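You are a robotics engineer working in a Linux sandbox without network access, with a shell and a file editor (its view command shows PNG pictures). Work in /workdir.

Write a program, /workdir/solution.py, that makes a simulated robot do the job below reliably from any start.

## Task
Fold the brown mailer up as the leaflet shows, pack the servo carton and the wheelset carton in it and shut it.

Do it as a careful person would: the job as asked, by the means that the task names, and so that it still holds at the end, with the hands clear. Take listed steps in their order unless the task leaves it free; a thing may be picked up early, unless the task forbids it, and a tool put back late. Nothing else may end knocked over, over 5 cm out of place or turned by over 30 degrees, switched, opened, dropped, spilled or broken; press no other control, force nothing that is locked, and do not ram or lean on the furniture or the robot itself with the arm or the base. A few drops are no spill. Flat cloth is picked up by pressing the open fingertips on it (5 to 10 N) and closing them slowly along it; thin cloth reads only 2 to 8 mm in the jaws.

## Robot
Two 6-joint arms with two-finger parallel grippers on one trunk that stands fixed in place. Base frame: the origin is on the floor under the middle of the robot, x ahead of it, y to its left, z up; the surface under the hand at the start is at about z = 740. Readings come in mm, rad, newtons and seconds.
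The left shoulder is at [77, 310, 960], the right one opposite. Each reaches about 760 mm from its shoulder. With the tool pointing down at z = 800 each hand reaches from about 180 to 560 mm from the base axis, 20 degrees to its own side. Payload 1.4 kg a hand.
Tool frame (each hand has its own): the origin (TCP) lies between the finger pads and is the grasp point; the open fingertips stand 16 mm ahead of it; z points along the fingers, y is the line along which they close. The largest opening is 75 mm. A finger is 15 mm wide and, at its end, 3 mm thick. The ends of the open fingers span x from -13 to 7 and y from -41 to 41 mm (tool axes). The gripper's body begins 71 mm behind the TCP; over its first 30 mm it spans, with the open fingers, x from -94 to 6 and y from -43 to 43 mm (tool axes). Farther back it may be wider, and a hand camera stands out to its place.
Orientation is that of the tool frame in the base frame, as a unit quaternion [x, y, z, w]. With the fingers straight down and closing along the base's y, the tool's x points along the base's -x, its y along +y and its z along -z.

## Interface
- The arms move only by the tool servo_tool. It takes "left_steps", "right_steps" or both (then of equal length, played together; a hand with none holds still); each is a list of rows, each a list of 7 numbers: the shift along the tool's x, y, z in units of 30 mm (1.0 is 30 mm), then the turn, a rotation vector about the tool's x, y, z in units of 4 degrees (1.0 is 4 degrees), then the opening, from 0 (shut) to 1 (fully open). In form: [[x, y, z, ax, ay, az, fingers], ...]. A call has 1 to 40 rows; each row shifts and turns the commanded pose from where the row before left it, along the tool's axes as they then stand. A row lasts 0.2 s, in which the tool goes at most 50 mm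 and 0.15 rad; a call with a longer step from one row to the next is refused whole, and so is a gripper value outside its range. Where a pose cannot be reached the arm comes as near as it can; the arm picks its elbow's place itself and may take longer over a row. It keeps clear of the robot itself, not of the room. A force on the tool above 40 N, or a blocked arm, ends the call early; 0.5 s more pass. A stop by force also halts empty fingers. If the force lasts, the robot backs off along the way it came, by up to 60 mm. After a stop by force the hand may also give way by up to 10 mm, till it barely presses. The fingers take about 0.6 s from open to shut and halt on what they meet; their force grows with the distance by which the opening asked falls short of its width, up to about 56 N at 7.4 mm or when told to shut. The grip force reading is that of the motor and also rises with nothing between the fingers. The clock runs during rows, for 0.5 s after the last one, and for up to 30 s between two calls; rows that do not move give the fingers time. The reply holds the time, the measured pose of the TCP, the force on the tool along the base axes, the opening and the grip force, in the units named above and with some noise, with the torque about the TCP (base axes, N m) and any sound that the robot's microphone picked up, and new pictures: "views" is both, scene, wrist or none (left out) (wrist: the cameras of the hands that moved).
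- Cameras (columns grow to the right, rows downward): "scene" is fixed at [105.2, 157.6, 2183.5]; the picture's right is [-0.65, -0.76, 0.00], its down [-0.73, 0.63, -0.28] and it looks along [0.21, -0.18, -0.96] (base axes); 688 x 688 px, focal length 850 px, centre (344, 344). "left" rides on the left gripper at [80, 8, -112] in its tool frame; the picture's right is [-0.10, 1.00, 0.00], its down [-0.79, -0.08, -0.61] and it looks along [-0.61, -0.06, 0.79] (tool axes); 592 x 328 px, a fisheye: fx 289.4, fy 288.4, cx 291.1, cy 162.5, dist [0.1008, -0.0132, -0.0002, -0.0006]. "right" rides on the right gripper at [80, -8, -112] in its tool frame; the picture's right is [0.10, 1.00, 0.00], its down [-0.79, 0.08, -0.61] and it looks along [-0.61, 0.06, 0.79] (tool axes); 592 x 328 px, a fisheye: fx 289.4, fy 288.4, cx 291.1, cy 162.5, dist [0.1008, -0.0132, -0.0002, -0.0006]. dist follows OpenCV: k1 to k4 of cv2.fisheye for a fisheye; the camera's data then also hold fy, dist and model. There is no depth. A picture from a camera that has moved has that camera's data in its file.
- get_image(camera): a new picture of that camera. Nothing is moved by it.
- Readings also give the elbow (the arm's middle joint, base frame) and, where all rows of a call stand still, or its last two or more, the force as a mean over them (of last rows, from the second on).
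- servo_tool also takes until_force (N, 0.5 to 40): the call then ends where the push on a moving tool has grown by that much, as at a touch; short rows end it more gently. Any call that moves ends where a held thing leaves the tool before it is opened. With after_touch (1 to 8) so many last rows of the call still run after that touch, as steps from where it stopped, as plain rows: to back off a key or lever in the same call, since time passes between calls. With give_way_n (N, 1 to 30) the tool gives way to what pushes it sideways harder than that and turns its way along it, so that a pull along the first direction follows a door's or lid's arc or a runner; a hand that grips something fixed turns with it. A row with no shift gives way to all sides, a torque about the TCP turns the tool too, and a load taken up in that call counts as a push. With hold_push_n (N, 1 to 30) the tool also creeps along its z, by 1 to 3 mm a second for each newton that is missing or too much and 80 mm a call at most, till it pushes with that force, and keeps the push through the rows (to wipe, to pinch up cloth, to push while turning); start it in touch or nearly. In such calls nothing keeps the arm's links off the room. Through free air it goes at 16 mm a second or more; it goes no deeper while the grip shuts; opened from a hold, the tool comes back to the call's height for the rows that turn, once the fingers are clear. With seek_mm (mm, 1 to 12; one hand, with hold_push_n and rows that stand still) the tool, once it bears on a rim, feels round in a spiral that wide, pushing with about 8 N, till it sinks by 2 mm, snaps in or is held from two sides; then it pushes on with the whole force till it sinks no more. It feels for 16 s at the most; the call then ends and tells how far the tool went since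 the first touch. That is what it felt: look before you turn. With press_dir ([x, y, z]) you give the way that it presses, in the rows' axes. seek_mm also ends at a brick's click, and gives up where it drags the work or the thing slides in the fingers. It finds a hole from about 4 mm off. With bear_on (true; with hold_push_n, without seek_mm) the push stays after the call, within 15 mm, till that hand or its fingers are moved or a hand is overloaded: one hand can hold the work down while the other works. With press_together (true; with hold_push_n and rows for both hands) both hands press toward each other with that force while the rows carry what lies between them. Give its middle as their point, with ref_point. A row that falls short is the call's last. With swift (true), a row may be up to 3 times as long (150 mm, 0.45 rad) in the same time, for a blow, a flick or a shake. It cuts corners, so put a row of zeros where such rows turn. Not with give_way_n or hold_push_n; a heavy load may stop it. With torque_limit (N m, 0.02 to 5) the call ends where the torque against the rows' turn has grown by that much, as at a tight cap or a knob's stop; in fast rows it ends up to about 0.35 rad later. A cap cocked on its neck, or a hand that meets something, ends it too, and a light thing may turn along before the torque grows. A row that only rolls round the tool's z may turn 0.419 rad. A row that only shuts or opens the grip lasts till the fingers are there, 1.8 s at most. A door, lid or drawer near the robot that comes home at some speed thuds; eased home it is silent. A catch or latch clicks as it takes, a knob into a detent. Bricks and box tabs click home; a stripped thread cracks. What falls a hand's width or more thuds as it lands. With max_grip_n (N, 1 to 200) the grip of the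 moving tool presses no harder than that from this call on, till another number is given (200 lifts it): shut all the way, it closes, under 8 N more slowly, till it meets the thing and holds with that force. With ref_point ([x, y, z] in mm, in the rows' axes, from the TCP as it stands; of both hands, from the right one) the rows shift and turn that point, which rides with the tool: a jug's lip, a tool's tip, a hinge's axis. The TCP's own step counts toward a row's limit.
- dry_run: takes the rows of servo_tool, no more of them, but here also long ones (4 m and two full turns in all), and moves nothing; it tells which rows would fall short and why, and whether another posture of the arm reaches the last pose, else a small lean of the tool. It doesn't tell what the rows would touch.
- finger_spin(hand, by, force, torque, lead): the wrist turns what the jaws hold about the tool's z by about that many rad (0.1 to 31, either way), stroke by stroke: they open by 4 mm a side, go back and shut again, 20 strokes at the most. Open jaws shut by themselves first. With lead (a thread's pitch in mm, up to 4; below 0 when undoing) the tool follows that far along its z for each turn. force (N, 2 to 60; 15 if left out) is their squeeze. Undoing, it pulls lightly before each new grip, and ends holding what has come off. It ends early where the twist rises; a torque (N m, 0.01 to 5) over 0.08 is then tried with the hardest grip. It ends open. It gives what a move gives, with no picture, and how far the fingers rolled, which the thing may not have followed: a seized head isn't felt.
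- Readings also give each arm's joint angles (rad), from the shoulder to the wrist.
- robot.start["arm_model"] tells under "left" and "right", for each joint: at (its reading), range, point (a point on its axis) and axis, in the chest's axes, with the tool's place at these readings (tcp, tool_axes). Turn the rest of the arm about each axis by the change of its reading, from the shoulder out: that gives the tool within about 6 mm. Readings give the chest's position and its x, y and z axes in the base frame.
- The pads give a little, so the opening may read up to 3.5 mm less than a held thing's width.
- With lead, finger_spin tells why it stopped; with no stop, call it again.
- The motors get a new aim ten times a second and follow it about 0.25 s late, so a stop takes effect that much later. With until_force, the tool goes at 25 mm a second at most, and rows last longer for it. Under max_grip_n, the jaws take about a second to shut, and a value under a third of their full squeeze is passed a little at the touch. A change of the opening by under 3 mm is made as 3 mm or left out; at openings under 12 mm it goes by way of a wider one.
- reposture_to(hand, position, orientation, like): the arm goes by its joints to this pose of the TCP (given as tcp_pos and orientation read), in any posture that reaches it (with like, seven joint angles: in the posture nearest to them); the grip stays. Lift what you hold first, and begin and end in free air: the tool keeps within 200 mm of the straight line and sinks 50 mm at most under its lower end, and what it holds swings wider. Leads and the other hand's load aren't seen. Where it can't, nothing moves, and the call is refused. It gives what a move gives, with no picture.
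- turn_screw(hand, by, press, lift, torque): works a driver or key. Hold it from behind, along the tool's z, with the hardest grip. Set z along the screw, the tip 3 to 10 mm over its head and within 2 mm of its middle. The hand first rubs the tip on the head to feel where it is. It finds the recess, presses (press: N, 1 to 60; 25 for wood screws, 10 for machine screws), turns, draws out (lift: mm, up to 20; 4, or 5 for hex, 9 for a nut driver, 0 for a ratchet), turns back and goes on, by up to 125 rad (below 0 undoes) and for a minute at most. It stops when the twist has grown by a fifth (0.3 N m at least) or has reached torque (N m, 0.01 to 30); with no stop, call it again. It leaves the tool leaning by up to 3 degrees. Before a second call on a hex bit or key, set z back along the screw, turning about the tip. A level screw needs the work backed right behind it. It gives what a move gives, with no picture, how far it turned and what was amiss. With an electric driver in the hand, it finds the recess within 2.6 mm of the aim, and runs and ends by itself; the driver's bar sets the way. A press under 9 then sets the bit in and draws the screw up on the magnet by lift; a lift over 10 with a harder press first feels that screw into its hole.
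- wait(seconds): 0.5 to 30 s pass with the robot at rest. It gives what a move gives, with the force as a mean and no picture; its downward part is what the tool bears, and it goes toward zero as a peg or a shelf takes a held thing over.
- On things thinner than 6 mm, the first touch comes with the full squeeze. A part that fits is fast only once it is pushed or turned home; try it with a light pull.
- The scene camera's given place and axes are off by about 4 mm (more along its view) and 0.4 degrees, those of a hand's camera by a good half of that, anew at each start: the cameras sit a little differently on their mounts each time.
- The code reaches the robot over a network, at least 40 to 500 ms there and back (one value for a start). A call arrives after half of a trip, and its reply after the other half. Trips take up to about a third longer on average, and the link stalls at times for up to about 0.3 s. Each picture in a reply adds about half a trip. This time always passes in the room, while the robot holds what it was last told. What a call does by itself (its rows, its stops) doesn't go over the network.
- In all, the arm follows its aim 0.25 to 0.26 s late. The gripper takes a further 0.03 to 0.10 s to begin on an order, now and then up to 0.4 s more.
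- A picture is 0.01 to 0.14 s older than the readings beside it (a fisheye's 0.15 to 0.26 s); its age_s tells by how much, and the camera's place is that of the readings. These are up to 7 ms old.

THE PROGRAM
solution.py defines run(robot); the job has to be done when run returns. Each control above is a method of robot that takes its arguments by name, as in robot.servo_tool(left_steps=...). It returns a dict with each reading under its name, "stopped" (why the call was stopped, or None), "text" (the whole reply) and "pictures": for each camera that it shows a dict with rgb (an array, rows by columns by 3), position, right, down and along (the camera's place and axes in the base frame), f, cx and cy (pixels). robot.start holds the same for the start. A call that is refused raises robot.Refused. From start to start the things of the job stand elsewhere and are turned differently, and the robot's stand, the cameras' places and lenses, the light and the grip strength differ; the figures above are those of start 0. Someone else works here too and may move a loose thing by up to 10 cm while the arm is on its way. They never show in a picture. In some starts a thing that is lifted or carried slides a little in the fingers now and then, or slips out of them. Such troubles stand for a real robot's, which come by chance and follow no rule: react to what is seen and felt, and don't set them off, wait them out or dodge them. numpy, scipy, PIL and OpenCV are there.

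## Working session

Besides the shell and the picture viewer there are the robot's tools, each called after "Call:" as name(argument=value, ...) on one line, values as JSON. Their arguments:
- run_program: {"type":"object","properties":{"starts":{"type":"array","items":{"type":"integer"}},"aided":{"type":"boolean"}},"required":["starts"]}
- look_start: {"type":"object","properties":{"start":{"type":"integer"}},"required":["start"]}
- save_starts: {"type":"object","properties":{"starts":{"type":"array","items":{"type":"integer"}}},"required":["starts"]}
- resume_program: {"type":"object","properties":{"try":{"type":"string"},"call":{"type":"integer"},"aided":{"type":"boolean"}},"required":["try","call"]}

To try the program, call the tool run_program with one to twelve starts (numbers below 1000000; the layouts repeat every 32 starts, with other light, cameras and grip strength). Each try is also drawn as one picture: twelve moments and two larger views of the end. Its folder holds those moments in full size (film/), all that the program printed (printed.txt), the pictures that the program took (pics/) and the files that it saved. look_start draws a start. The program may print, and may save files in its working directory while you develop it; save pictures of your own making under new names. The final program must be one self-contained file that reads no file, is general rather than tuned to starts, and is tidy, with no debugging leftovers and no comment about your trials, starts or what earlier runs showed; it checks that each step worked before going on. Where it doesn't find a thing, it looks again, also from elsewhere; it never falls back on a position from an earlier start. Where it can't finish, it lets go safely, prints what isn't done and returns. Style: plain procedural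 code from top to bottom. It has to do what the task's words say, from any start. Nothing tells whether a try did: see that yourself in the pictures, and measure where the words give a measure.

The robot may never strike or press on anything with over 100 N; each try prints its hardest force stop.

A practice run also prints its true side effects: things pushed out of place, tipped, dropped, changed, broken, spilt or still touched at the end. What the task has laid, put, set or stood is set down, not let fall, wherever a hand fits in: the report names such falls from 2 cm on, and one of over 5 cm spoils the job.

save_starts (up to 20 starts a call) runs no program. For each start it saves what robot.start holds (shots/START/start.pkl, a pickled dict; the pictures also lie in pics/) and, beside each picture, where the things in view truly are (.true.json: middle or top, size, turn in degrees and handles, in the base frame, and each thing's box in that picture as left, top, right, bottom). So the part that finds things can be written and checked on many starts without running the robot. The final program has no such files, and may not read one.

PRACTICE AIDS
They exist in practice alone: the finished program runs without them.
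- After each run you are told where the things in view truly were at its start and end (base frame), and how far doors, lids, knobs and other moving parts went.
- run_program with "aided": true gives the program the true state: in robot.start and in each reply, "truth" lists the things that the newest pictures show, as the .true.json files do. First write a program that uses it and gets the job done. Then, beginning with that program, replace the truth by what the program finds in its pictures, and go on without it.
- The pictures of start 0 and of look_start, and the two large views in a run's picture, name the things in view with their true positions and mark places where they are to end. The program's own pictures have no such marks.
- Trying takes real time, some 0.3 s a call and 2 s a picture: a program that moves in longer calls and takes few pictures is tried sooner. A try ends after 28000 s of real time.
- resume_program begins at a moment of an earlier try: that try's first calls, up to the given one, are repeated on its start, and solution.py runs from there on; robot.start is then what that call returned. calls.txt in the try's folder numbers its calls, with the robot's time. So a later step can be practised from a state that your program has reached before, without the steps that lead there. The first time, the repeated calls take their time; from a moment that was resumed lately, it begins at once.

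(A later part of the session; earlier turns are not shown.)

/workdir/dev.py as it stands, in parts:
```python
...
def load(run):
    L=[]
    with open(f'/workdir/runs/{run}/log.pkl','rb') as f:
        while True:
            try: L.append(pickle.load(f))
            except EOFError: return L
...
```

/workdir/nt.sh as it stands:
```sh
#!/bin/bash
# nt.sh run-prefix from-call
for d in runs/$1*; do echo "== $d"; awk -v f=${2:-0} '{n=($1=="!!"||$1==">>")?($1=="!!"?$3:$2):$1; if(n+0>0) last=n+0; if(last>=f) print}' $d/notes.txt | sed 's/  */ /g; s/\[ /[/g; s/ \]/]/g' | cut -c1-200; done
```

```bash
cd /workdir && ./nt.sh 042_start15 160 | cut -c1-150 | grep -v " ~ " | head -120
```

```text
== runs/042_start15
162 332 flap polar 145 35 r [-33.9 56.4 19.1] f [-0.5 -0.3 -0.]
166 343 flap polar 133 33 r [34.1 62.1 24.7] f [0.8 -0.2 0.4]
169 349 nudged r [38.4 115.9 122.2] f [-0.2 0.8 0.6]
173 look [415.2 -2.4 -0.6] err [-2.8 -0.4 0.4] wrong 0 [220] bw=81 | BW=80.4 FW=89.4 LBE=74.1 LFE=80.9 lid=6.0 RFE=82.6
177 361 edge r [-4. 230.1 -1.8] f [0.4 -7. -6.5]
178 363 peel 28 polar 32 116 r [4.1 186.7 59.] f [-0.2 -1.9 -0.6]
181 369 before r [-0.8 240.4 5.7] f [0.1 1. 1.2]
182 370 under r [-2.8 202.6 3.9] f [-0.1 -0.2 0.]
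183 374 up polar 88 106 r [-2.6 92.4 107.6] f [-0.1 -0.4 -0.7]
184 379 rolled r [8.9 83.3 32.8] f [1.1 -2.1 -3.4]
185 382 squeezed 8: 23.3 gf 5.5 r [22.1 73.3 19.3] f [5.1 0.3 -5.7]
190 look [430.5 3.1 -0.2] err [-2.5 0.1 -0.2] wrong 12 [] bw=80 | BW=78.9 FW=83.0 LFE=80.8 lid=5.5 RBE=90.0 RFE=89.9 RIW=122.0 ROW=90.4 RWT=55.0
192 395 nudged l [43.4 117.5 119.8] f [-0.7 0.8 1.4]
193 398 squeezed 35: 9.0 gf 32.7 r [26.7 79.6 15.9] f [2.6 -0. -4.1]
194 400 slid r [30. 80.8 18.5] f [2.6 -0.5 -3.1]
196 405 palm 8 w 12.2 lean 49.9 F 18 r [32.3 80. 21.8] f [0.8 0.2 -5.3]
197 407 palm 14 w 12.2 lean 50.3 F 22 r [31.9 79.3 21.8] f [1.1 0.5 -9.6]
202 look [439.8 12.5 1.1] err [-2.2 1.5 0.1] wrong 91 [] bw=87 | BW=85.7 FW=82.1 LFE=80.7 lid=6.1 RBE=89.7 RFE=89.7 RIW=115.0 ROW=90.2 RWT=64.9
209 426 pinched 2.9 l [-60.8 50.7 45.5] f [0.6 -1.6 -2.4]
211 look [440.9 8.4 0.4] err [-3.1 0.4 0.4] wrong 70 [] bw=87 | BW=85.6 FW=87.4 LBE=73.9 LFE=80.7 RBE=89.7 RFE=89.7 RIW=116.3 ROW=90.2 RWT=63.5
212 431 squeezed 35: 8.5 gf 34.4 r [31.1 82. 19.7] f [2.9 -0.7 -5.4]
213 432 slid r [32.7 79.7 19.5] f [-0.5 0.4 1.]
215 437 palm 8 w 8.8 lean 49.5 F 21 r [30. 82.2 22.] f [3.6 -0.7 -8.]
216 439 palm 14 w 8.8 lean 49.6 F 25 r [29.2 82.4 20.7] f [3. -0.2 -11.1]
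217 441 palm 20 w 8.8 lean 48.8 F 28 r [24.8 84.4 14.2] f [3. 0.3 -14.5]
 >> 218 ['heard: click, click']
218 443 palm 26 w 9.0 lean 48.5 F 33 r [23.8 85.3 11.4] f [2.7 0.6 -17.5]
223 look [447.7 13.4 1.4] err [-2.3 0.4 0.4] wrong 47 [11953, 148] bw=90 | BW=87.7 FW=89.8 LBE=73.9 LFE=80.7 LLW=8.9 lid=5.9 RFE=89.5 RIW=99.5 RWT=79.
228 look [445.7 12.6 1.4] err [-2.3 0.6 0.4] wrong 107 [] bw=89 | LBE=73.9 LFE=80.7 LLW=8.9 RBE=89.5 RFE=89.5 RIW=99.5 ROW=89.6 RWT=79.8
235 469 pinched 2.7 r [-53.5 48.9 48.8] f [0.1 -0.2 -0.5]
241 look [421.9 1. -0.4] err [-3.1 -0. 0.6] wrong 86 [] bw=89 | BW=87.9 FW=89.8 LFE=80.7 LLW=8.9 lid=5.6 RBE=89.5 RFE=89.5 RIW=99.5 ROW=89.6 RWT=79.8
245 482 edge l [-4.8 234.9 -3.2] f [0.4 -7.8 -7.2]
246 484 peel 28 polar 32 118 l [0.2 188.3 58.4] f [0.2 -2.1 -0.6]
249 489 before l [0.1 242.9 6.6] f [0.5 -0.5 -0.1]
250 490 under l [-2.4 204.9 6.] f [0.8 -1.7 -0.9]
251 494 up polar 71 103 l [13.6 122. 98.6] f [0.3 -11.7 -3.1]
252 499 rolled l [10.4 75.1 33.7] f [0.3 -0.7 -1.7]
253 502 squeezed 8: 23.3 gf 8.6 l [16.6 65.5 24.2] f [6.6 1.3 -5.8]
254 504 squeezed 35: 22.0 gf 31.6 l [17.4 66.4 24.5] f [6.4 1.2 -5.7]
255 506 slid l [18.2 67.9 25.1] f [7.2 0.8 -5.8]
257 510 palm 8 w 23.7 lean 49.3 F 17 l [21.3 67.6 18.5] f [5.6 1.6 -10.2]
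258 512 palm 14 w 24.1 lean 49.7 F 20 l [21.4 66.8 16.9] f [5.7 1.9 -14.6]
259 514 palm 20 w 24.6 lean 49.5 F 24 l [19.9 67. 14.] f [6.1 2. -18.6]
260 516 palm 26 w 24.6 lean 48.5 F 27 l [15.5 69.8 6.8] f [5.7 2.5 -21.8]
266 look [430.5 -5.6 -3.6] err [-4.5 0.4 0.4] wrong 1225 [] bw=80 | BW=87.8 FW=89.8 LBE=89.4 LFE=89.4 LIW=70.7 LLW=18.3 LOW=89.1 LWT=92.5 lid=-5.8 RBE
268 531 nudged r [43.3 119.9 118.3] f [-0.8 -0.4 0.4]
269 534 squeezed 35: 9.1 gf 30.9 l [28.3 82.7 16.6] f [-0.5 0.4 0.8]
 >> 270 ['heard: click, click']
270 537 slid l [26. 85.9 13.5] f [0.5 -0.3 0.7]
272 541 palm 8 w 9.8 lean 48.8 F 18 l [25.3 85.8 16.8] f [4. -0.7 -8.5]
273 543 palm 14 w 9.8 lean 48.7 F 21 l [24.5 85.8 15.6] f [3.6 -0.3 -11.5]
278 look [432.6 -4.2 -7.6] err [-4.4 1.8 -0.6] wrong 352 [] bw=86 | BW=91.0 FW=89.4 LBE=89.5 LFE=89.5 LIW=89.3 LLW=17.1 LOW=89.6 LWT=91.1 lid=-2.7 RIW
285 563 pinched 2.7 r [-51.4 48.5 49.1] f [-0.1 0.3 0.5]
287 look [434.4 -5. -7.6] err [-3.6 0. -0.6] wrong 477 [] bw=86 | BW=90.9 FW=89.5 LBE=89.5 LFE=89.5 LIW=89.3 LOW=89.6 LWT=91.1 RBE=89.5 RFE=89.5 RIW=9
288 568 squeezed 35: 8.8 gf 30.0 l [23.6 82.9 13.4] f [2.1 0. -2.4]
289 570 slid l [24.9 83.4 12.6] f [0.1 0.3 1.6]
291 575 palm 8 w 9.5 lean 48.4 F 20 l [23.7 83.1 16.1] f [3. 0.1 -6.7]
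292 577 palm 14 w 9.4 lean 48.4 F 23 l [23.2 82.9 15.5] f [2.9 0.3 -10.2]
293 579 palm 20 w 9.4 lean 47.5 F 28 l [18.9 84.9 10.] f [2.6 0.6 -13.4]
298 look [435.2 -8.8 -8.1] err [-5.8 1.2 -0.1] wrong 1098 [493, 227] bw=83 | BW=90.4 FW=89.5 LFE=89.5 LIW=89.4 LWT=89.9 lid=-6.3 RBE=89.5 RFE=89.5 RIW
303 look [436.3 -10.6 -8.1] err [-4.7 0.4 -0.1] wrong 1116 [] bw=83 | LBE=89.5 LFE=89.5 LIW=89.4 LLW=16.4 LOW=89.6 LWT=89.9 RBE=89.5 RFE=89.5 RIW=99.6
306 604 hover [400. 400. 0.] [395.9 398.6 -0.2]
309 611 took 43.3 8.6
311 look [436.3 -10.6 -8.1] err [-4.7 0.4 -0.1] wrong 1117 [] bw=83 | FW=89.5 LBE=89.5 LFE=89.5 LIW=89.4 LLW=16.4 LOW=89.6 LWT=89.9 RBE=89.5 RIW=99.6 
315 622 put 43.3 l [2.9 27.5 12.2] f [0.2 -0.2 0.6]
320 look [436.3 -10.6 -8.1] err [-4.7 0.4 -0.1] wrong 1117 [] bw=83 | LBE=89.5 LFE=89.5 LIW=89.4 LLW=16.4 LOW=89.6 LWT=89.9 RBE=89.5 RIW=99.6 ROW=89.7
packed [array([2.3, 35.3])]
323 634 hover [400. -400. 0.] None
335 646 hover [397.4 -399.3 -1.8] None MISS 4.0
347 660 hover [397.4 -399.2 -1.7] None MISS 4.0
359 673 hover [397.4 -399.3 -1.8] None MISS 4.0
371 687 hover [397.7 -399.5 -1.5] None MISS 4.0
383 701 hover [397.4 -399.2 -1.7] None MISS 4.0
STOP the wheelset carton could not be gripped
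```

```bash
cd /workdir && ./nt.sh 042_start2 160 | cut -c1-150 | head -48
```

```text
== runs/042_start2
160 look [419.5 -4.7 0.] err [4.5 2.3 0.] wrong 0 [] bw=79 | BW=78.0 FW=89.1 LBE=77.8 LFE=82.0 lid=4.4
163 342 flap polar 144 34 r [-34.1 57.6 20.3] f [0. -1.4 -0.6]
167 353 flap polar 133 32 r [34.5 63.1 25.7] f [1.3 -1.2 -0.7]
170 360 nudged r [38.9 115.9 121.9] f [0.1 0.5 0.3]
174 look [418.6 -3.8 -0.9] err [4.6 2.2 0.1] wrong 0 [408] bw=81 | BW=80.4 FW=89.7 LBE=77.7 LFE=82.0 lid=4.8 RFE=81.7
178 372 edge r [-3. 229.9 -3.4] f [0.3 -6.8 -5.8]
179 374 peel 28 polar 31 115 r [5.6 186.4 56.6] f [-0.4 -1.8 0.1]
180 ~ RWT=10 RIW=5
183 381 before r [0.7 241.1 7.1] f [-0.1 0.3 0.8]
184 ~ RWT=14 RIW=8
184 383 under r [-3.7 200.6 8.2] f [0.2 0.3 0.4]
185 ~ RBE=83 ROW=70 RWT=26 RIW=16 BW=76 RFE=88
185 386 up polar 88 107 r [-2.9 91.6 108.9] f [0.1 -0.4 -0.6]
186 ~ RBE=91 RWT=25 RIW=9 RFE=91
!! stopped 186 stopped in row 15 (right hand): the held thing left the tool; the commanded pose is now the measured one
187 ~ RBE=94 RWT=51 RIW=-13 RFE=94
187 392 rolled r [23.4 60.7 79.2] f [14.7 -5.9 -27.8]
188 ~ RBE=91 RWT=44 RIW=-8 RFE=90 FW=81
188 395 squeezed 8: 39.2 gf 7.8 r [69.2 49.1 79.6] f [12.2 -2.8 -22.4]
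!! stopped 190 stopped in row 4 (right hand): the held thing left the tool; the commanded pose is now the measured one
192 ~ RBE=82 RWT=24 RIW=1 BW=74 RFE=85 FW=89
193 look [431.1 6. 1.8] err [6.1 2. 0.8] wrong 20 [-10299, -10298] bw=75 row=15 rwt=41 riw=32 | BW=74.4 FW=88.8 LBE=77.7 LFE=81.9 lid=4.2 RFE=85.1 RWT
196 ~ RBE=91 ROW=48 BW=72 RFE=90 FW=90
196 411 flap polar 100 38 r [-17. 78.3 18.8] f [1.2 -11.3 -6.8]
197 ~ RBE=76 ROW=50 RFE=86
200 ~ RBE=93
200 423 flap polar -166 15 r [63.6 70.7 28.7] f [-8.1 0.1 3.5] MISS 47.3
201 ~ RBE=76 ROW=48
203 431 nudged r [97.3 95.9 114.8] f [-12.1 5.4 3.6] MISS 68.9
207 look [431.3 14.5 3.2] err [6.3 3.5 0.2] wrong 3 [620] bw=73 row=17 rwt=39 riw=32 | BW=72.7 FW=89.7 LBE=77.7 LFE=81.9 RBE=75.8 ROW=47.7 RWT=23.6
211 452 edge r [100.6 212.6 -1.3] f [-5. -6.5 -8.1] MISS 200.2
212 456 peel 28 polar 10 54 r [99.2 141.5 8.2] f [-1.7 3.1 21.5] MISS 114.0
213 ~ BW=78
215 ~ FW=89 LOW=1
217 467 before r [96.7 235.5 24.8] f [-14.8 -2.2 -2.] MISS 113.1
218 470 under r [87.4 204.3 18.] f [-14.2 -3.5 1.6] MISS 81.2
219 ~ RBE=80 ROW=46 BW=84 RFE=88 FW=92
219 474 up polar 103 77 r [66.6 70.7 76.8] f [-16.3 5. 6.] MISS 97.6
220 ~ RBE=88 BW=93
 >> 220 ['the left forearm leant on something, up to 9 N']
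220 480 rolled r [59.6 94.4 37.6] f [-3.8 -7.8 29.5] MISS 77.5
221 ~ LOW=0
 >> 221 ['the left forearm leant on something, up to 5 N']
221 485 squeezed 8: 0.0 gf 36.9 r [55. 105.3 38.3] f [-2.6 -8.2 19.7] MISS 53.1
 >> 222 ['the left forearm leant on something, up to 7 N']
 >> 223 ['the left forearm leant on something, up to 9 N']
224 ~ RBE=77 BW=80 RFE=87 FW=90 LOW=3
```

```bash
cd /workdir && python3 sheet.py 042_start2 184 188 s 3 && python3 - <<'E'
import sys; sys.path.insert(0,'/workdir')
import dev,numpy as np
for run,ns in (('042_start2',(185,186,187)),('042_start15',(183,184))):
  L=dev.load(run)
  for n in ns:
    name,kw,r=L[n]; print(run,n,len(kw['right_steps']),r['stopped'],r['right_tcp_pos'],r['right_width'],r['right_grip_force'],r['right_contact_force'],[round(x[6]*75) for x in kw['right_steps']])
    T={x['name'].replace('brown mailer ',''):x for x in r.get('truth') or []}
    print('   ',{k:(v.get('centre'),v.get('now')) for k,v in T.items() if k in('brown mailer','right inner wall','right outer wall','right lid wing')})
E
```

```text
042_start2 185 13 None [412.6, -109.7, 859.6] 0.0 42.2 [5.9, -2.2, -1.1] [0, 0, 0, 0, 0, 0, 0, 0, 0, 0, 0, 0, 0]
    {'brown mailer': ([414.0, -2.0, 741.0], None), 'right inner wall': ([415.0, -101.0, 839.0], 15.7), 'right lid wing': ([493.0, -103.0, 856.0], 1.4), 'right outer wall': ([415.0, -102.0, 772.0], 69.7)}
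042_start2 186 24 stopped in row 15 (right hand): the held thing left the tool; the commanded pose is now the measured one [418.5, -67.8, 834.6] 56.0 0.7 [-2.4, -0.9, 3.8] [21, 42, 63, 64, 64, 65, 65, 64, 63, 62, 61, 60, 59, 58, 57, 56, 54, 52, 50, 48, 46, 38, 29, 29]
    {'brown mailer': ([417.0, 1.0, 741.0], None), 'right inner wall': ([418.0, -66.0, 839.0], 8.9), 'right lid wing': ([499.0, -98.0, 856.0], 1.4)}
042_start2 187 9 None [431.0, -55.2, 830.4] 32.6 27.0 [-10.8, -1.1, 29.0] [56, 54, 52, 50, 48, 46, 38, 29, 29]
    {'brown mailer': ([423.0, 7.0, 742.0], None), 'right inner wall': ([425.0, -55.0, 836.0], -12.6), 'right lid wing': ([507.0, -91.0, 856.0], 1.4)}
042_start15 183 13 None [414.3, -104.5, 858.4] 0.0 43.8 [5.7, -1.3, -1.9] [0, 0, 0, 0, 0, 0, 0, 0, 0, 0, 0, 0, 0]
    {'brown mailer': ([419.0, 2.0, 741.0], None), 'right inner wall': ([420.0, -95.0, 841.0], 12.8), 'right lid wing': ([495.0, -99.0, 857.0], 1.5), 'right outer wall': ([420.0, -96.0, 773.0], 72.7)}
042_start15 184 24 None [418.7, -67.8, 788.8] 28.3 3.1 [-1.2, -0.9, 7.6] [21, 42, 63, 64, 64, 65, 65, 64, 63, 62, 61, 60, 59, 58, 57, 56, 54, 52, 50, 48, 46, 38, 29, 29]
    {'brown mailer': ([420.0, 4.0, 741.0], None), 'right inner wall': ([422.0, -63.0, 782.0], 96.2), 'right outer wall': ([423.0, -84.0, 774.0], 90.4), 'right lid wing': ([499.0, -95.0, 857.0], 1.5)}
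```

View /workdir/v/a.png

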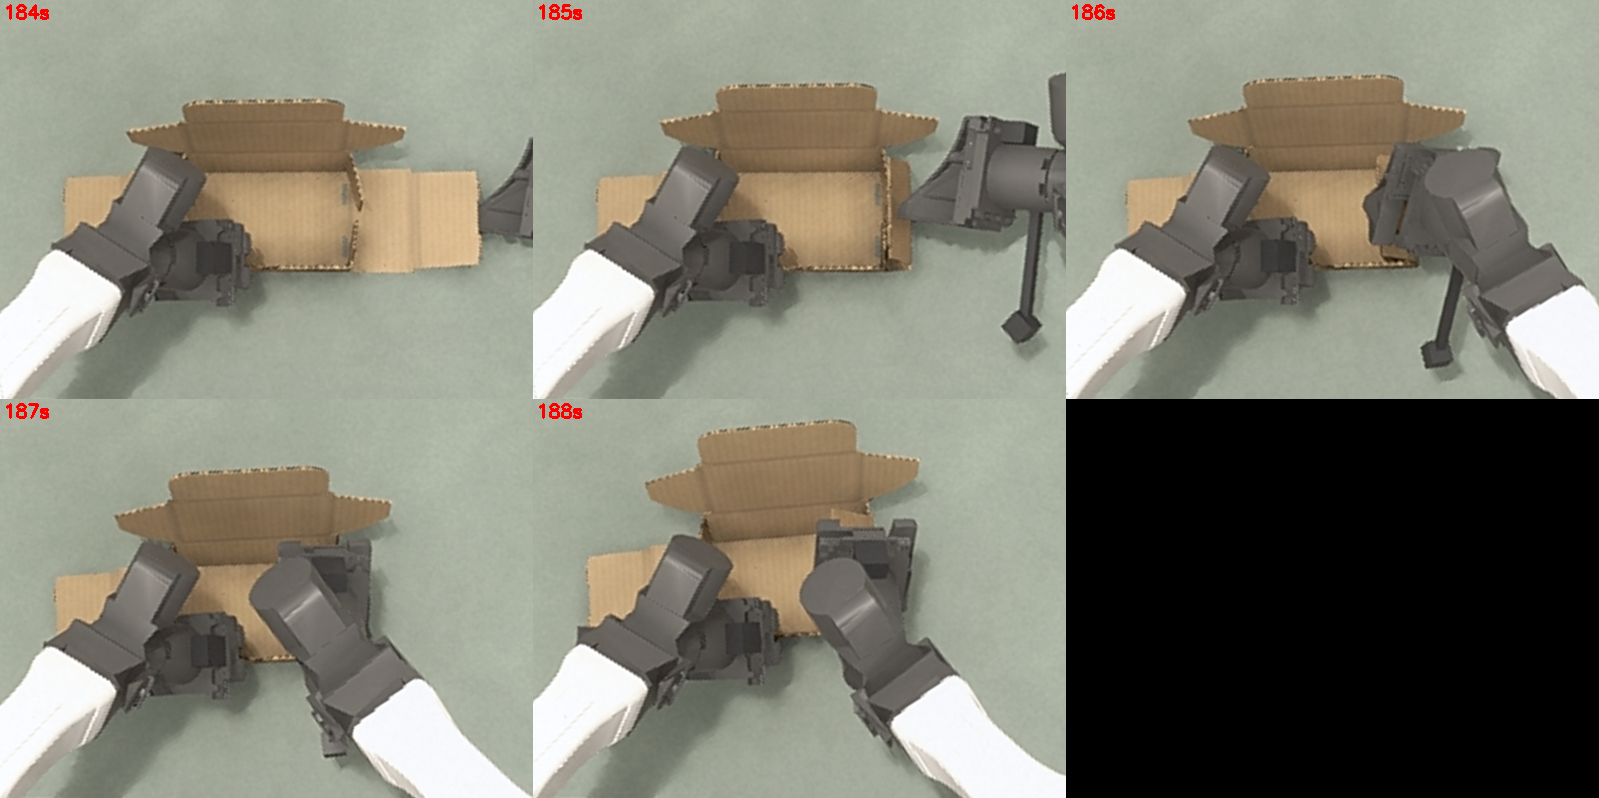

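```bash
cd /workdir && python3 sheet.py 042_start15 305 324 lr 3 && python3 - <<'E'
import sys; sys.path.insert(0,'/workdir')
import dev,numpy as np
from core import *
L=dev.load('033_start15')
for n in (143,144,145):
    r=L[n][2]; R=Rotation.from_quat(r['left_orientation']).as_matrix(); print(n,r['left_tcp_pos'],R[:,2].round(2),R[:,1].round(2),np.degrees(r['left_joint angles']).round())
E
```

```text
143 [442.2, 75.4, 782.9] [ 0.6 -0.  -0.8] [0. 1. 0.] [ 34.  35.   0. 110.   6. 107.  27.]
144 [440.1, 76.1, 781.8] [ 0.5 -0.  -0.8] [0. 1. 0.] [ 34.  35.   0. 110.   7. 107.  27.]
145 [432.2, 75.7, 780.9] [ 0.7 -0.  -0.7] [0.1 1.  0. ] [ 37.  32.   0. 122. -11. 114.  26.]
```

View /workdir/v/a.png

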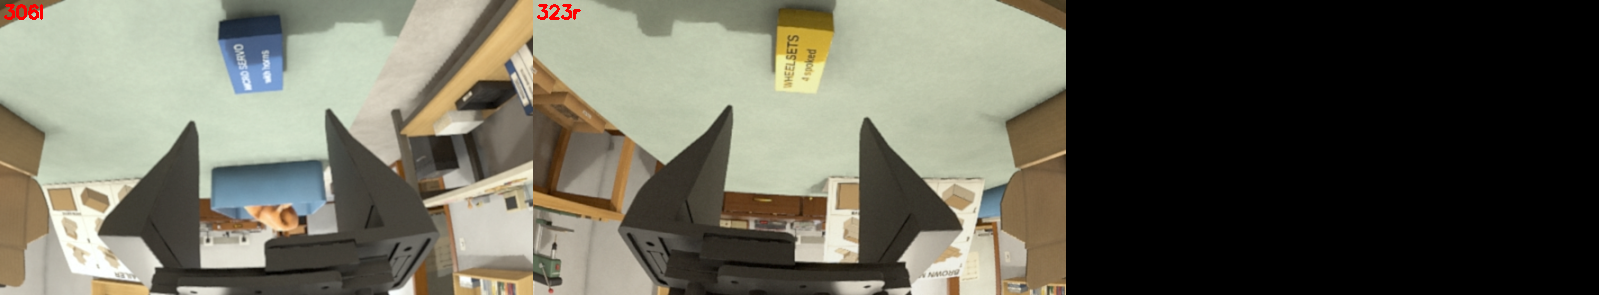

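```bash
cd /workdir && wc -l core.py sight.py steps.py dev.py && cat core.py
```

```text
  462 core.py
  144 sight.py
  705 steps.py
   70 dev.py
 1381 total
import re

import cv2
import numpy as np
from scipy.ndimage import map_coordinates
from scipy.spatial.transform import Rotation
from dev import say

# ---------------------------------------------------------------- geometry

TABLE = 740.0
SIDE = {'left': 1, 'right': -1}
OTHER = {'left': 'right', 'right': 'left'}
DOWN = np.diag([-1.0, 1.0, -1.0])
EYE = np.eye(3)


def vec(*values):
    return np.array(values, float)


def turn(v):
    """Rotation matrix of a rotation vector."""
    return cv2.Rodrigues(np.asarray(v, float))[0]


def unturn(R):
    """Rotation vector of a rotation matrix."""
    return Rotation.from_matrix(R).as_rotvec()


def rx(degrees):
    return turn([np.radians(degrees), 0, 0])


def ry(degrees):
    return turn([0, np.radians(degrees), 0])


def rz(degrees):
    return turn([0, 0, np.radians(degrees)])


def wrap(degrees, period=360):
    return (degrees + period / 2) % period - period / 2


# ---------------------------------------------------------------- arm model

JOINTS = [0, 1, 3, 4, 5, 6]
FRICTION = vec(5.5, 22, 14.5, 11, 11.5, 10) / 1000   # rad that a joint trails its aim
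STIFFNESS = vec(80, 80, 80, 10, 10, 10)             # N m / rad
BACKLASH = vec(2.5, 1, 0, 1, 1, 1.5) / 1000
TIP = vec(0, 0, 16)
# joint zeros (6), shift and tilt of the arm's foot (5), shift and turn of its camera (6)
SPREAD = np.r_[.008, .02, .02, .04, .04, .05, 2, 2, 2, .003, .003, 2, 2, 2, .003, .003, .003]

ARM = {}
STATE = {}


def set_up(robot):
    """Takes over the arms' models and their present posture."""
    STATE.clear()
    STATE.update(robot=robot, reply=robot.start, views=[], heard=[], folds={}, loose={}, scene_fix=np.zeros(6))
    for hand in SIDE:
        model = robot.start['arm_model'][hand]
        chest = vec(0, 0, round(robot.start['chest position'][2]))
        axes = np.array(model['axis'])[JOINTS]
        q = np.array(model['at'])[JOINTS]
        ARM[hand] = arm = dict(
            at=q, limits=np.array(model['range'])[JOINTS], points=np.array(model['point'])[JOINTS] + chest,
            axes=axes / np.linalg.norm(axes, axis=1)[:, None], tcp=model['tcp'] + chest,
            tool=Rotation.from_matrix(np.transpose(model['tool_axes'])).as_matrix(),
            errors=np.zeros(len(SPREAD)), goal=q, aim=q, sense=np.zeros(6), trim=np.zeros(6), grip=1.0,
            push=np.zeros(3), bearing=TIP, lost=False)
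        p, R = nominal_pose(hand, q)
        place, axes = camera_of(robot.start['pictures'][hand])
        arm['camera'] = R.T @ (place - p), R.T @ axes


def nominal_pose(hand, q, jacobian=False):
    """Pose of the TCP as the robot reckons it from its joints."""
    arm = ARM[hand]
    R, p, axes, points = EYE, np.zeros(3), [], []
    for axis, point, angle in zip(arm['axes'], arm['points'], q - arm['at']):
        axes.append(R @ axis)
        points.append(R @ point + p)
        R = R @ turn(axis * angle)
        p = points[-1] - R @ point
    tcp = R @ arm['tcp'] + p
    if jacobian:
        return tcp, R @ arm['tool'], np.array(axes), np.array(points)
    return tcp, R @ arm['tool']


def true_pose(hand, q, errors=None):
    """Place of the fingertips' middle and the tool's axes, with the arm's measured errors."""
    e = ARM[hand]['errors'] if errors is None else errors
    p, R = nominal_pose(hand, q + e[:6])
    foot, tilt = ARM[hand]['points'][0], turn([e[9], e[10], 0])
    return foot + e[6:9] + tilt @ (p + R @ TIP - foot), tilt @ R


def true_camera(hand, q, errors=None):
    e = ARM[hand]['errors'] if errors is None else errors
    p, R = true_pose(hand, q, e)
    place, axes = ARM[hand]['camera']
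    return p + R @ (place - TIP + e[11:14]), R @ turn(e[14:17]) @ axes


def solve_joints(hand, p, R, q=None, rounds=60):
    """Joints that bring the fingertips to a pose, and how far they miss it; the place counts most."""
    arm = ARM[hand]
    if q is None:
        foot = arm['points'][0]
        q = vec(arm['axes'][0, 2] * np.arctan2(p[1] - foot[1], p[0] - foot[0]), .6, 1.5, .6, np.pi / 2, 0)
    low, high = arm['limits'][:, 0] + .04, arm['limits'][:, 1] - .04
    weight = vec(1, 1, 1, 60, 60, 60)
    for _ in range(rounds):
        now, axes_now = true_pose(hand, q)
        miss = np.r_[p - now, unturn(R @ axes_now.T)] * weight
        if np.linalg.norm(miss) < .03:
            break
        _, _, axes, points = nominal_pose(hand, q + arm['errors'][:6], True)
        J = np.vstack([np.cross(axes, now - points).T, axes.T]) * weight[:, None]
        step = np.linalg.solve(J.T @ J + 9 * np.eye(6), J.T @ miss)
        J = J * ~((q <= low) & (step < 0) | (q >= high) & (step > 0))
        step = np.linalg.solve(J.T @ J + 9 * np.eye(6), J.T @ miss)
        if np.abs(step).max() < 1e-4:
            break
        q = np.clip(q + step * min(1, .4 / np.abs(step).max()), low, high)
    return q, np.linalg.norm(miss)


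def joints(hand, reply=None):
    """The joints' readings, less the gears' play."""
    reply = reply or STATE['reply']
    return np.array(reply[hand + '_joint angles'])[JOINTS] - BACKLASH * ARM[hand]['sense']


def tip(hand):
    return true_pose(hand, joints(hand))[0]


def goal(hand):
    return true_pose(hand, ARM[hand]['goal'])


# ---------------------------------------------------------------- motion

def trace(hand, waypoints, speed=120):
    """Goals, one a row, along straight lines through (place, axes[, opening[, push]]) waypoints."""
    arm, path = ARM[hand], []
    q, grip0, push0 = arm['goal'], arm['grip'], arm['push']
    p0, R0 = goal(hand)
    for p1, R1, *more in waypoints:
        grip1 = more[0] if more else grip0
        push1 = np.array(more[1], float) if more[1:] else np.zeros(3)
        w = unturn(R1 @ R0.T)
        way = max(np.linalg.norm(p1 - p0), 5 * np.linalg.norm(push1 - push0), 15 * abs(grip1 - grip0))
        n = int(np.ceil(max(way * 5 / speed, np.linalg.norm(w) / min(.11, speed / 700), 1)))
        for k in np.arange(1, n + 1) / n:
            q, miss = solve_joints(hand, p0 + (p1 - p0) * k, turn(w * k) @ R0, q)
            STATE['miss'] = max(STATE.get('miss', 0), miss)
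            path.append((q, grip0 + (grip1 - grip0) * k, push0 + (push1 - push0) * k))
        p0, R0, grip0, push0 = p1, R1, grip1, push1
    return path


def swing(hand, p, R, grip=None):
    """Goals, one a row, straight through joint space to a pose."""
    q0, (q1, miss) = ARM[hand]['goal'], solve_joints(hand, p, R)
    STATE['miss'] = max(STATE.get('miss', 0), miss)
    n = int(np.abs((q1 - q0) / vec(.07, .07, .08, .11, .11, .13)).max()) + 1
    return [(q0 + (q1 - q0) * k / n, ARM[hand]['grip'] if grip is None else grip, np.zeros(3)) for k in range(1, n + 1)]


def stay(hand):
    return [(ARM[hand]['goal'], ARM[hand]['grip'], ARM[hand]['push'])]


def rows_for(hand, path):
    """Turns goals into rows, leading each joint by what its friction and the push make it trail."""
    arm, rows = ARM[hand], []
    for q, grip, push in path:
        arm['sense'] = np.clip(arm['sense'] + (q - arm['goal']) / .002, -1, 1)
        arm['trim'] = arm['trim'] * np.exp(-np.abs(q - arm['goal']) / .1)
        p, R, axes, points = nominal_pose(hand, q, True)
        bend = np.cross(axes, p + R @ arm['bearing'] - points) @ push / 1000 / STIFFNESS
        aim = q + arm['sense'] * (FRICTION * .9 + BACKLASH) + arm['trim'] + bend
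        aim = np.clip(aim, arm['limits'][:, 0] + .005, arm['limits'][:, 1] - .005)
        for n in range(1, 30):
            poses = [nominal_pose(hand, arm['aim'] + (aim - arm['aim']) * k / n) for k in range(n + 1)]
            steps = [np.r_[a[1].T @ (b[0] - a[0]) / 30, np.degrees(unturn(a[1].T @ b[1])) / 4, np.clip(grip, 0, 1)]
                     for a, b in zip(poses, poses[1:])]
            if all(np.linalg.norm(s[:3]) < 1.62 and np.linalg.norm(s[3:6]) < 2.1 for s in steps):
                break
        rows.append([s.tolist() for s in steps])
        arm.update(goal=q, aim=aim, grip=grip, push=push)
    return rows


def play(paths, rest=1, **options):
    """Runs the hands' paths together."""
    count = max(len(path) for path in paths.values())
    groups = {hand: rows_for(hand, path + (count - len(path)) * path[-1:]) for hand, path in paths.items()}
    rows, goals = {hand: [] for hand in paths}, []
    for k in range(count):
        longest = max(len(group[k]) for group in groups.values())
        goals += [k] * longest
        for hand, group in groups.items():
            rows[hand] += group[k] + [[0.0] * 6 + group[k][0][6:]] * (longest - len(group[k]))
    for hand in rows:
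        rows[hand] += [[0.0] * 6 + rows[hand][-1][6:]] * rest
    for k in range(0, len(rows[hand]), 40):
        steps = {hand + '_steps': r[k:k + 40] for hand, r in rows.items()}
        reply = STATE['reply'] = STATE['robot'].servo_tool(**steps, **options)
        STATE['heard'] += re.findall('heard: (.*)', reply['text'])
        for hand in re.findall('(left|right) hand out of reach', reply['text']):
            ARM[hand]['lost'] = True
        stop = re.search(r'row (\d+) \((left|right) hand', reply['stopped'] or '')
        if stop:
            hand, done = stop[2], goals[min(k + int(stop[1]), len(goals) - 1)]
            q = np.array(reply[hand + '_joint angles'])[JOINTS]
            ARM[hand].update(goal=q, aim=q, trim=np.zeros(6), push=np.zeros(3), lost=False)
            if 'left the tool' in reply['stopped'] and len(paths) == 1:
                return play({hand: paths[hand][done:]}, rest, **options)
            break
    return reply


def move(hand, *waypoints, speed=120, **options):
    return play({hand: trace(hand, waypoints, speed)}, **options)


def regain(hand):
    """Sends an arm that has strayed from its aim there by its joints, in free air."""
    arm = ARM[hand]
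    if arm['lost'] or np.linalg.norm(tip(hand) - goal(hand)[0]) > 30:
        say('regain', hand, arm['lost'], tip(hand) - goal(hand)[0])
        p, R = nominal_pose(hand, arm['aim'])
        STATE['reply'] = STATE['robot'].reposture_to(hand=hand, position=p.tolist(), like=np.insert(arm['aim'], 2, 0).tolist(),
                                                     orientation=Rotation.from_matrix(R).as_quat().tolist())
        arm['lost'] = False
        say('regained', tip(hand) - goal(hand)[0])


def settle(*hands, within=1.0, tries=3):
    """Corrects what the joints still miss of their goals, in free air."""
    for _ in range(tries):
        off = [hand for hand in hands if np.linalg.norm(tip(hand) - goal(hand)[0]) > within]
        if not off:
            return
        for hand in off:
            arm = ARM[hand]
            miss = arm['goal'] - joints(hand)
            moving = np.abs(miss) > vec(1.1, 1.1, 1.5, 2.5, 2.5, 6) / 1000
            onward = np.sign(miss) * arm['sense'] > .5
            arm['trim'] = np.clip(arm['trim'] + miss * moving * np.where(onward, 1, .7), -.03, .03)
            arm['sense'] = np.where(moving, np.sign(miss), arm['sense'])
        play({hand: stay(hand) for hand in off})


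# ---------------------------------------------------------------- cameras

def camera_of(picture):
    axes = np.transpose([picture['right'], picture['down'], picture['along']])
    return np.array(picture['position'], float), Rotation.from_matrix(axes).as_matrix()


def project(picture, camera, points):
    X = (points - camera[0]) @ camera[1]
    if 'dist' not in picture:
        return vec(picture['cx'], picture['cy']) + picture['f'] * X[..., :2] / X[..., 2:]
    r = np.hypot(X[..., :1], X[..., 1:2]) + 1e-9
    t = np.minimum(np.arctan2(r, X[..., 2:]), 1.6)
    bent = t * np.polyval(np.r_[picture['dist'][::-1], 1], t * t)
    return vec(picture['cx'], picture['cy']) + vec(picture['f'], picture['fy']) * X[..., :2] * bent / r


def colours(picture):
    """Redness, blueness and brightness, as logarithms."""
    f = picture['rgb'].astype('f4') + 3
    layers = np.log(f[..., 0] / f[..., 1]), np.log(f[..., 2] / f[..., 1]), np.log(f.mean(-1))
    return [cv2.GaussianBlur(layer, (0, 0), .7) for layer in layers]


def arc(x, y, radius, start, end, count):
    return [(x + radius * np.cos(a), y + radius * np.sin(a)) for a in np.radians(np.linspace(start, end, count))]


def mirrored(half):
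    """Outline (along, across) from its right half, given as (across, along)."""
    return np.array([(u, -v) for v, u in half] + [(u, v) for v, u in half[::-1]], float)


# The mailer's frame: x from the middle of its base to the lid, y to the left.
OUTLINE = mirrored(arc(0, -119.2, 11, 90, 0, 5) + [
    (85, -119.2), (85, -117.5), (110, -116), (135.4, -101), (135.4, -60), (132, -56), (153.5, -55.6),
    (153.5, -51.6), (160, -51.6), (223.8, -48.7), (223.8, -38), (226, -36), (226, -21), (223.8, -19),
    (223.8, 19), (226, 21), (226, 36), (223.8, 38), (223.8, 48.7), (160, 51.6), (153.5, 51.6), (153.5, 55.6),
    (132, 56), (135.4, 60), (135.4, 101), (110, 116), (85, 117.5), (78, 121), (91, 124), (105.7, 133),
    (121, 148.5), (133.6, 166.5), (133.6, 198.3), (77.5, 218.3), (77.5, 224), (72.8, 224)] + arc(52.8, 263.4, 20, 0, 90, 5))


def both_sides(name, parent, hinge, outline):
    """A panel of the left side, from (along, across) corners, and its mirror image."""
    return {f'{hand} {name}': (parent.format(hand), vec(0, s * hinge, 1.5), vec(0, s, 0), np.array(outline[::s]) * [1, s])
            for hand, s in SIDE.items()}


def across(parent, hinge, outline):
    """A panel whose crease runs from left to right, from the (across, along) corners of its right half."""
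    return parent, vec(hinge, 0, 1.5), vec(np.sign(hinge), 0, 0), mirrored(outline)


# Each panel: what it hangs on, a point of that crease, the way it points when flat, and its outline.
PANELS = {
    'base': (None, None, None, mirrored([(88, -54), (88, 54)])),
    'front wall': across('base', -54, arc(0, -119.2, 11, 90, 0, 4) + [(85, -119.2), (85, -54)]),
    'back wall': across('base', 54, [(85, 54), (85, 119)]),
    'lid': across('back wall', 119, [(77, 119), (77, 223.5)]),
    'tuck flap': across('lid', 223.5, [(72.8, 223.5)] + arc(52.8, 263.4, 20, 0, 90, 4)),
    **both_sides('front ear', 'front wall', 85, [(-117.5, 85), (-57, 85), (-60, 135.4), (-101, 135.4), (-116, 110)]),
    **both_sides('back ear', 'back wall', 85, [(57, 85), (117.5, 85), (116, 110), (101, 135.4), (60, 135.4)]),
    **both_sides('outer wall', 'base', 88, [(-55.5, 88), (55.5, 88), (55.5, 153.3), (-55.5, 153.3)]),
    **both_sides('wall top', '{} outer wall', 153.3, [(-51.6, 153.3), (51.6, 153.3), (51.6, 160), (-51.6, 160)]),
    **both_sides('inner wall', '{} wall top', 160, [(-51.6, 160), (51.6, 160), (48.7, 224.4), (-48.7, 224.4)]),
    **both_sides('lid wing', 'lid', 77, [(121, 77), (218.3, 77), (198.3, 133.6), (166.5, 133.6), (148.5, 121), (133, 105.7),
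                                         (124, 91)])}


def fold_up(folds):
    """For each panel, the turn and shift that take it from the flat blank to these crease angles."""
    placed = {'base': (EYE, np.zeros(3))}
    for name, (parent, hinge, outward, _) in list(PANELS.items())[1:]:
        R0, t0 = placed[parent]
        R = turn(vec(outward[1], -outward[0], 0) * np.radians(folds.get(name, 0)))
        placed[name] = R0 @ R, R0 @ (hinge - R @ hinge) + t0
    return placed


def edge_samples(polygon, step=4.0, gap=2.5):
    """Points along a polygon's sides and the outward normals there."""
    points, normals = [], []
    for a, b in zip(polygon, np.roll(polygon, -1, 0)):
        length = np.linalg.norm(b - a)
        if length >= 7:
            t = (b - a) / length
            for s in np.linspace(gap, length - gap, max(int(length / step), 1)):
                points.append([*(a + t * s), 2.5])
                normals.append([t[1], -t[0], 0])
    return np.array(points), np.array(normals)


RIM, RIM_NORMAL = edge_samples(OUTLINE)


def find_edges(layers, uv, normal, reach):
    """Along each normal, the offset in pixels at which card gives way to table, and whether it does."""
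    s = np.arange(-reach - 4, reach + 4.01, .5)
    at = uv[:, None] + normal[:, None] * s[None, :, None]
    red, light = (map_coordinates(layers[k], [at[..., 1], at[..., 0]], order=1, cval=np.nan) for k in (0, 2))
    drop = cv2.filter2D(np.nan_to_num(red), -1, np.r_[np.ones(6), 0, -np.ones(6)][None])
    best = drop[:, 8:-8].argmax(1) + 8
    window = np.arange(len(uv))[:, None], best[:, None] + np.arange(-7, 8)
    red_near, light_near = red[window], light[window]
    inner, outer = red_near[:, :3].mean(1), red_near[:, -3:].mean(1)
    share = np.clip((red_near[:, 2:-2] - outer[:, None]) / (inner - outer + 1e-6)[:, None], -.2, 1.2)
    found = (np.isfinite(red).all(1) & (inner - outer > .15)
             & (np.abs(light_near[:, :3].mean(1) - light_near[:, -3:].mean(1)) < .6))
    return np.where(found, s[best] + (share.sum(1) - 5.5) / 2, 0), found


def shifted(camera, change):
    """A camera pose after a shift and a turn about the frame's origin."""
    R = turn(change[3:])
    return R @ camera[0] + change[:3], R @ camera[1]


def fit_camera(picture, camera, reaches):
    """The camera's pose in the flat blank's frame, its information matrix and the count of fitting points."""
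    layers = colours(picture)
    stiff = np.diag([1e-3] * 3 + [50] * 3)
    for reach in reaches:
        uv = project(picture, camera, RIM)
        along = project(picture, camera, RIM + np.cross([0, 0, 1], RIM_NORMAL)) - uv
        normal = along[:, ::-1] * [1, -1] / (np.linalg.norm(along, axis=1)[:, None] + 1e-9)
        normal *= np.sign(((project(picture, camera, RIM + RIM_NORMAL) - uv) * normal).sum(1))[:, None]
        offset, found = find_edges(layers, uv, normal, reach)
        J = np.stack([((project(picture, shifted(camera, d), RIM) - uv) * normal).sum(1) / d.sum()
                      for d in np.diag([.1] * 3 + [1e-3] * 3)], 1)
        change = np.zeros(6)
        for scale in reach / vec(1, 2, 3, 4, 5, 5):
            weight = found / (1 + ((offset - J @ change) / scale) ** 2) ** 2
            information = J.T @ (J * weight[:, None])
            change = np.linalg.solve(information + stiff, J.T @ (weight * offset))
        camera = shifted(camera, change)
    return camera, information, int((found & (np.abs(offset - J @ change) < 1.5)).sum())


def frame(pose):
    """Origin and axes of a thing that lies on the table at (x, y, degrees)."""
    return vec(pose[0], pose[1], TABLE), rz(pose[2])


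def seen_from(pose, camera):
    origin, axes = frame(pose)
    return axes.T @ (camera[0] - origin), axes.T @ camera[1]


def scene_camera(picture, fix=None):
    fix = STATE['scene_fix'] if fix is None else fix
    place, axes = camera_of(picture)
    return place + fix[:3], turn(fix[3:]) @ axes


def add_view(name, picture, pose):
    """Keeps a picture of the flat blank for the calibration, if the outline fits in it."""
    q = None if name == 'scene' else joints(name)
    camera = scene_camera(picture) if q is None else true_camera(name, q)
    reaches = (12, 8, 4, 3, 3) if q is None else (40, 30, 25, 15, 8, 4, 3, 3)
    camera, information, count = fit_camera(picture, seen_from(pose, camera), reaches)
    if count > 110:
        spread = np.linalg.inv(information + 1e-6 * np.eye(6)) + np.diag([.5] * 3 + [.002] * 3) ** 2
        STATE['views'].append(dict(name=name, q=q, picture=picture if q is None else None, camera=camera,
                                   root=np.linalg.cholesky(np.linalg.inv(spread)).T))
    return count


def calibrate(pose):
    """Fits the arms' errors, the scene camera's and the blank's pose to all views; gives the pose."""
    n = len(SPREAD)
    spread = np.r_[SPREAD, SPREAD, 4, 4, 8, .007, .007, .007, 100, 100, 30]
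    centre = np.r_[np.zeros(2 * n + 6), pose]
    x = np.r_[ARM['left']['errors'], ARM['right']['errors'], STATE['scene_fix'], pose]
    own = {'left': np.arange(n), 'right': n + np.arange(n), 'scene': 2 * n + np.arange(6)}

    def misfit(view, values):
        errors, pose = values[:-3], values[-3:]
        camera = scene_camera(view['picture'], errors) if view['q'] is None else true_camera(view['name'], view['q'], errors)
        place, axes = seen_from(pose, camera)
        R = axes @ view['camera'][1].T
        return view['root'] @ np.r_[place - R @ view['camera'][0], unturn(R)]

    for step in range(6):
        H, g = np.eye(len(x)), (centre - x) / spread
        for view in STATE['views']:
            used = np.r_[own[view['name']], 2 * n + 6 + np.arange(3)]
            r = misfit(view, x[used])
            J = np.stack([(misfit(view, x[used] + d) - r) * 1e3 for d in np.diag(spread[used] / 1e3)], 1)
            view['misfit'] = np.linalg.norm(r)
            weight = 1 / (1 + (view['misfit'] / 5) ** 2) if step > 1 else 1
            H[np.ix_(used, used)] += weight * J.T @ J
            g[used] -= weight * J.T @ r
        x = x + spread * np.linalg.solve(H, g)
    ARM['left']['errors'], ARM['right']['errors'], STATE['scene_fix'] = x[:n], x[n:2 * n], x[2 * n:2 * n + 6]
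    return x[-3:]


SLABS = {name: np.array([(*corner, z) for corner in panel[3] for z in (0, 3)]) for name, panel in PANELS.items()}
```

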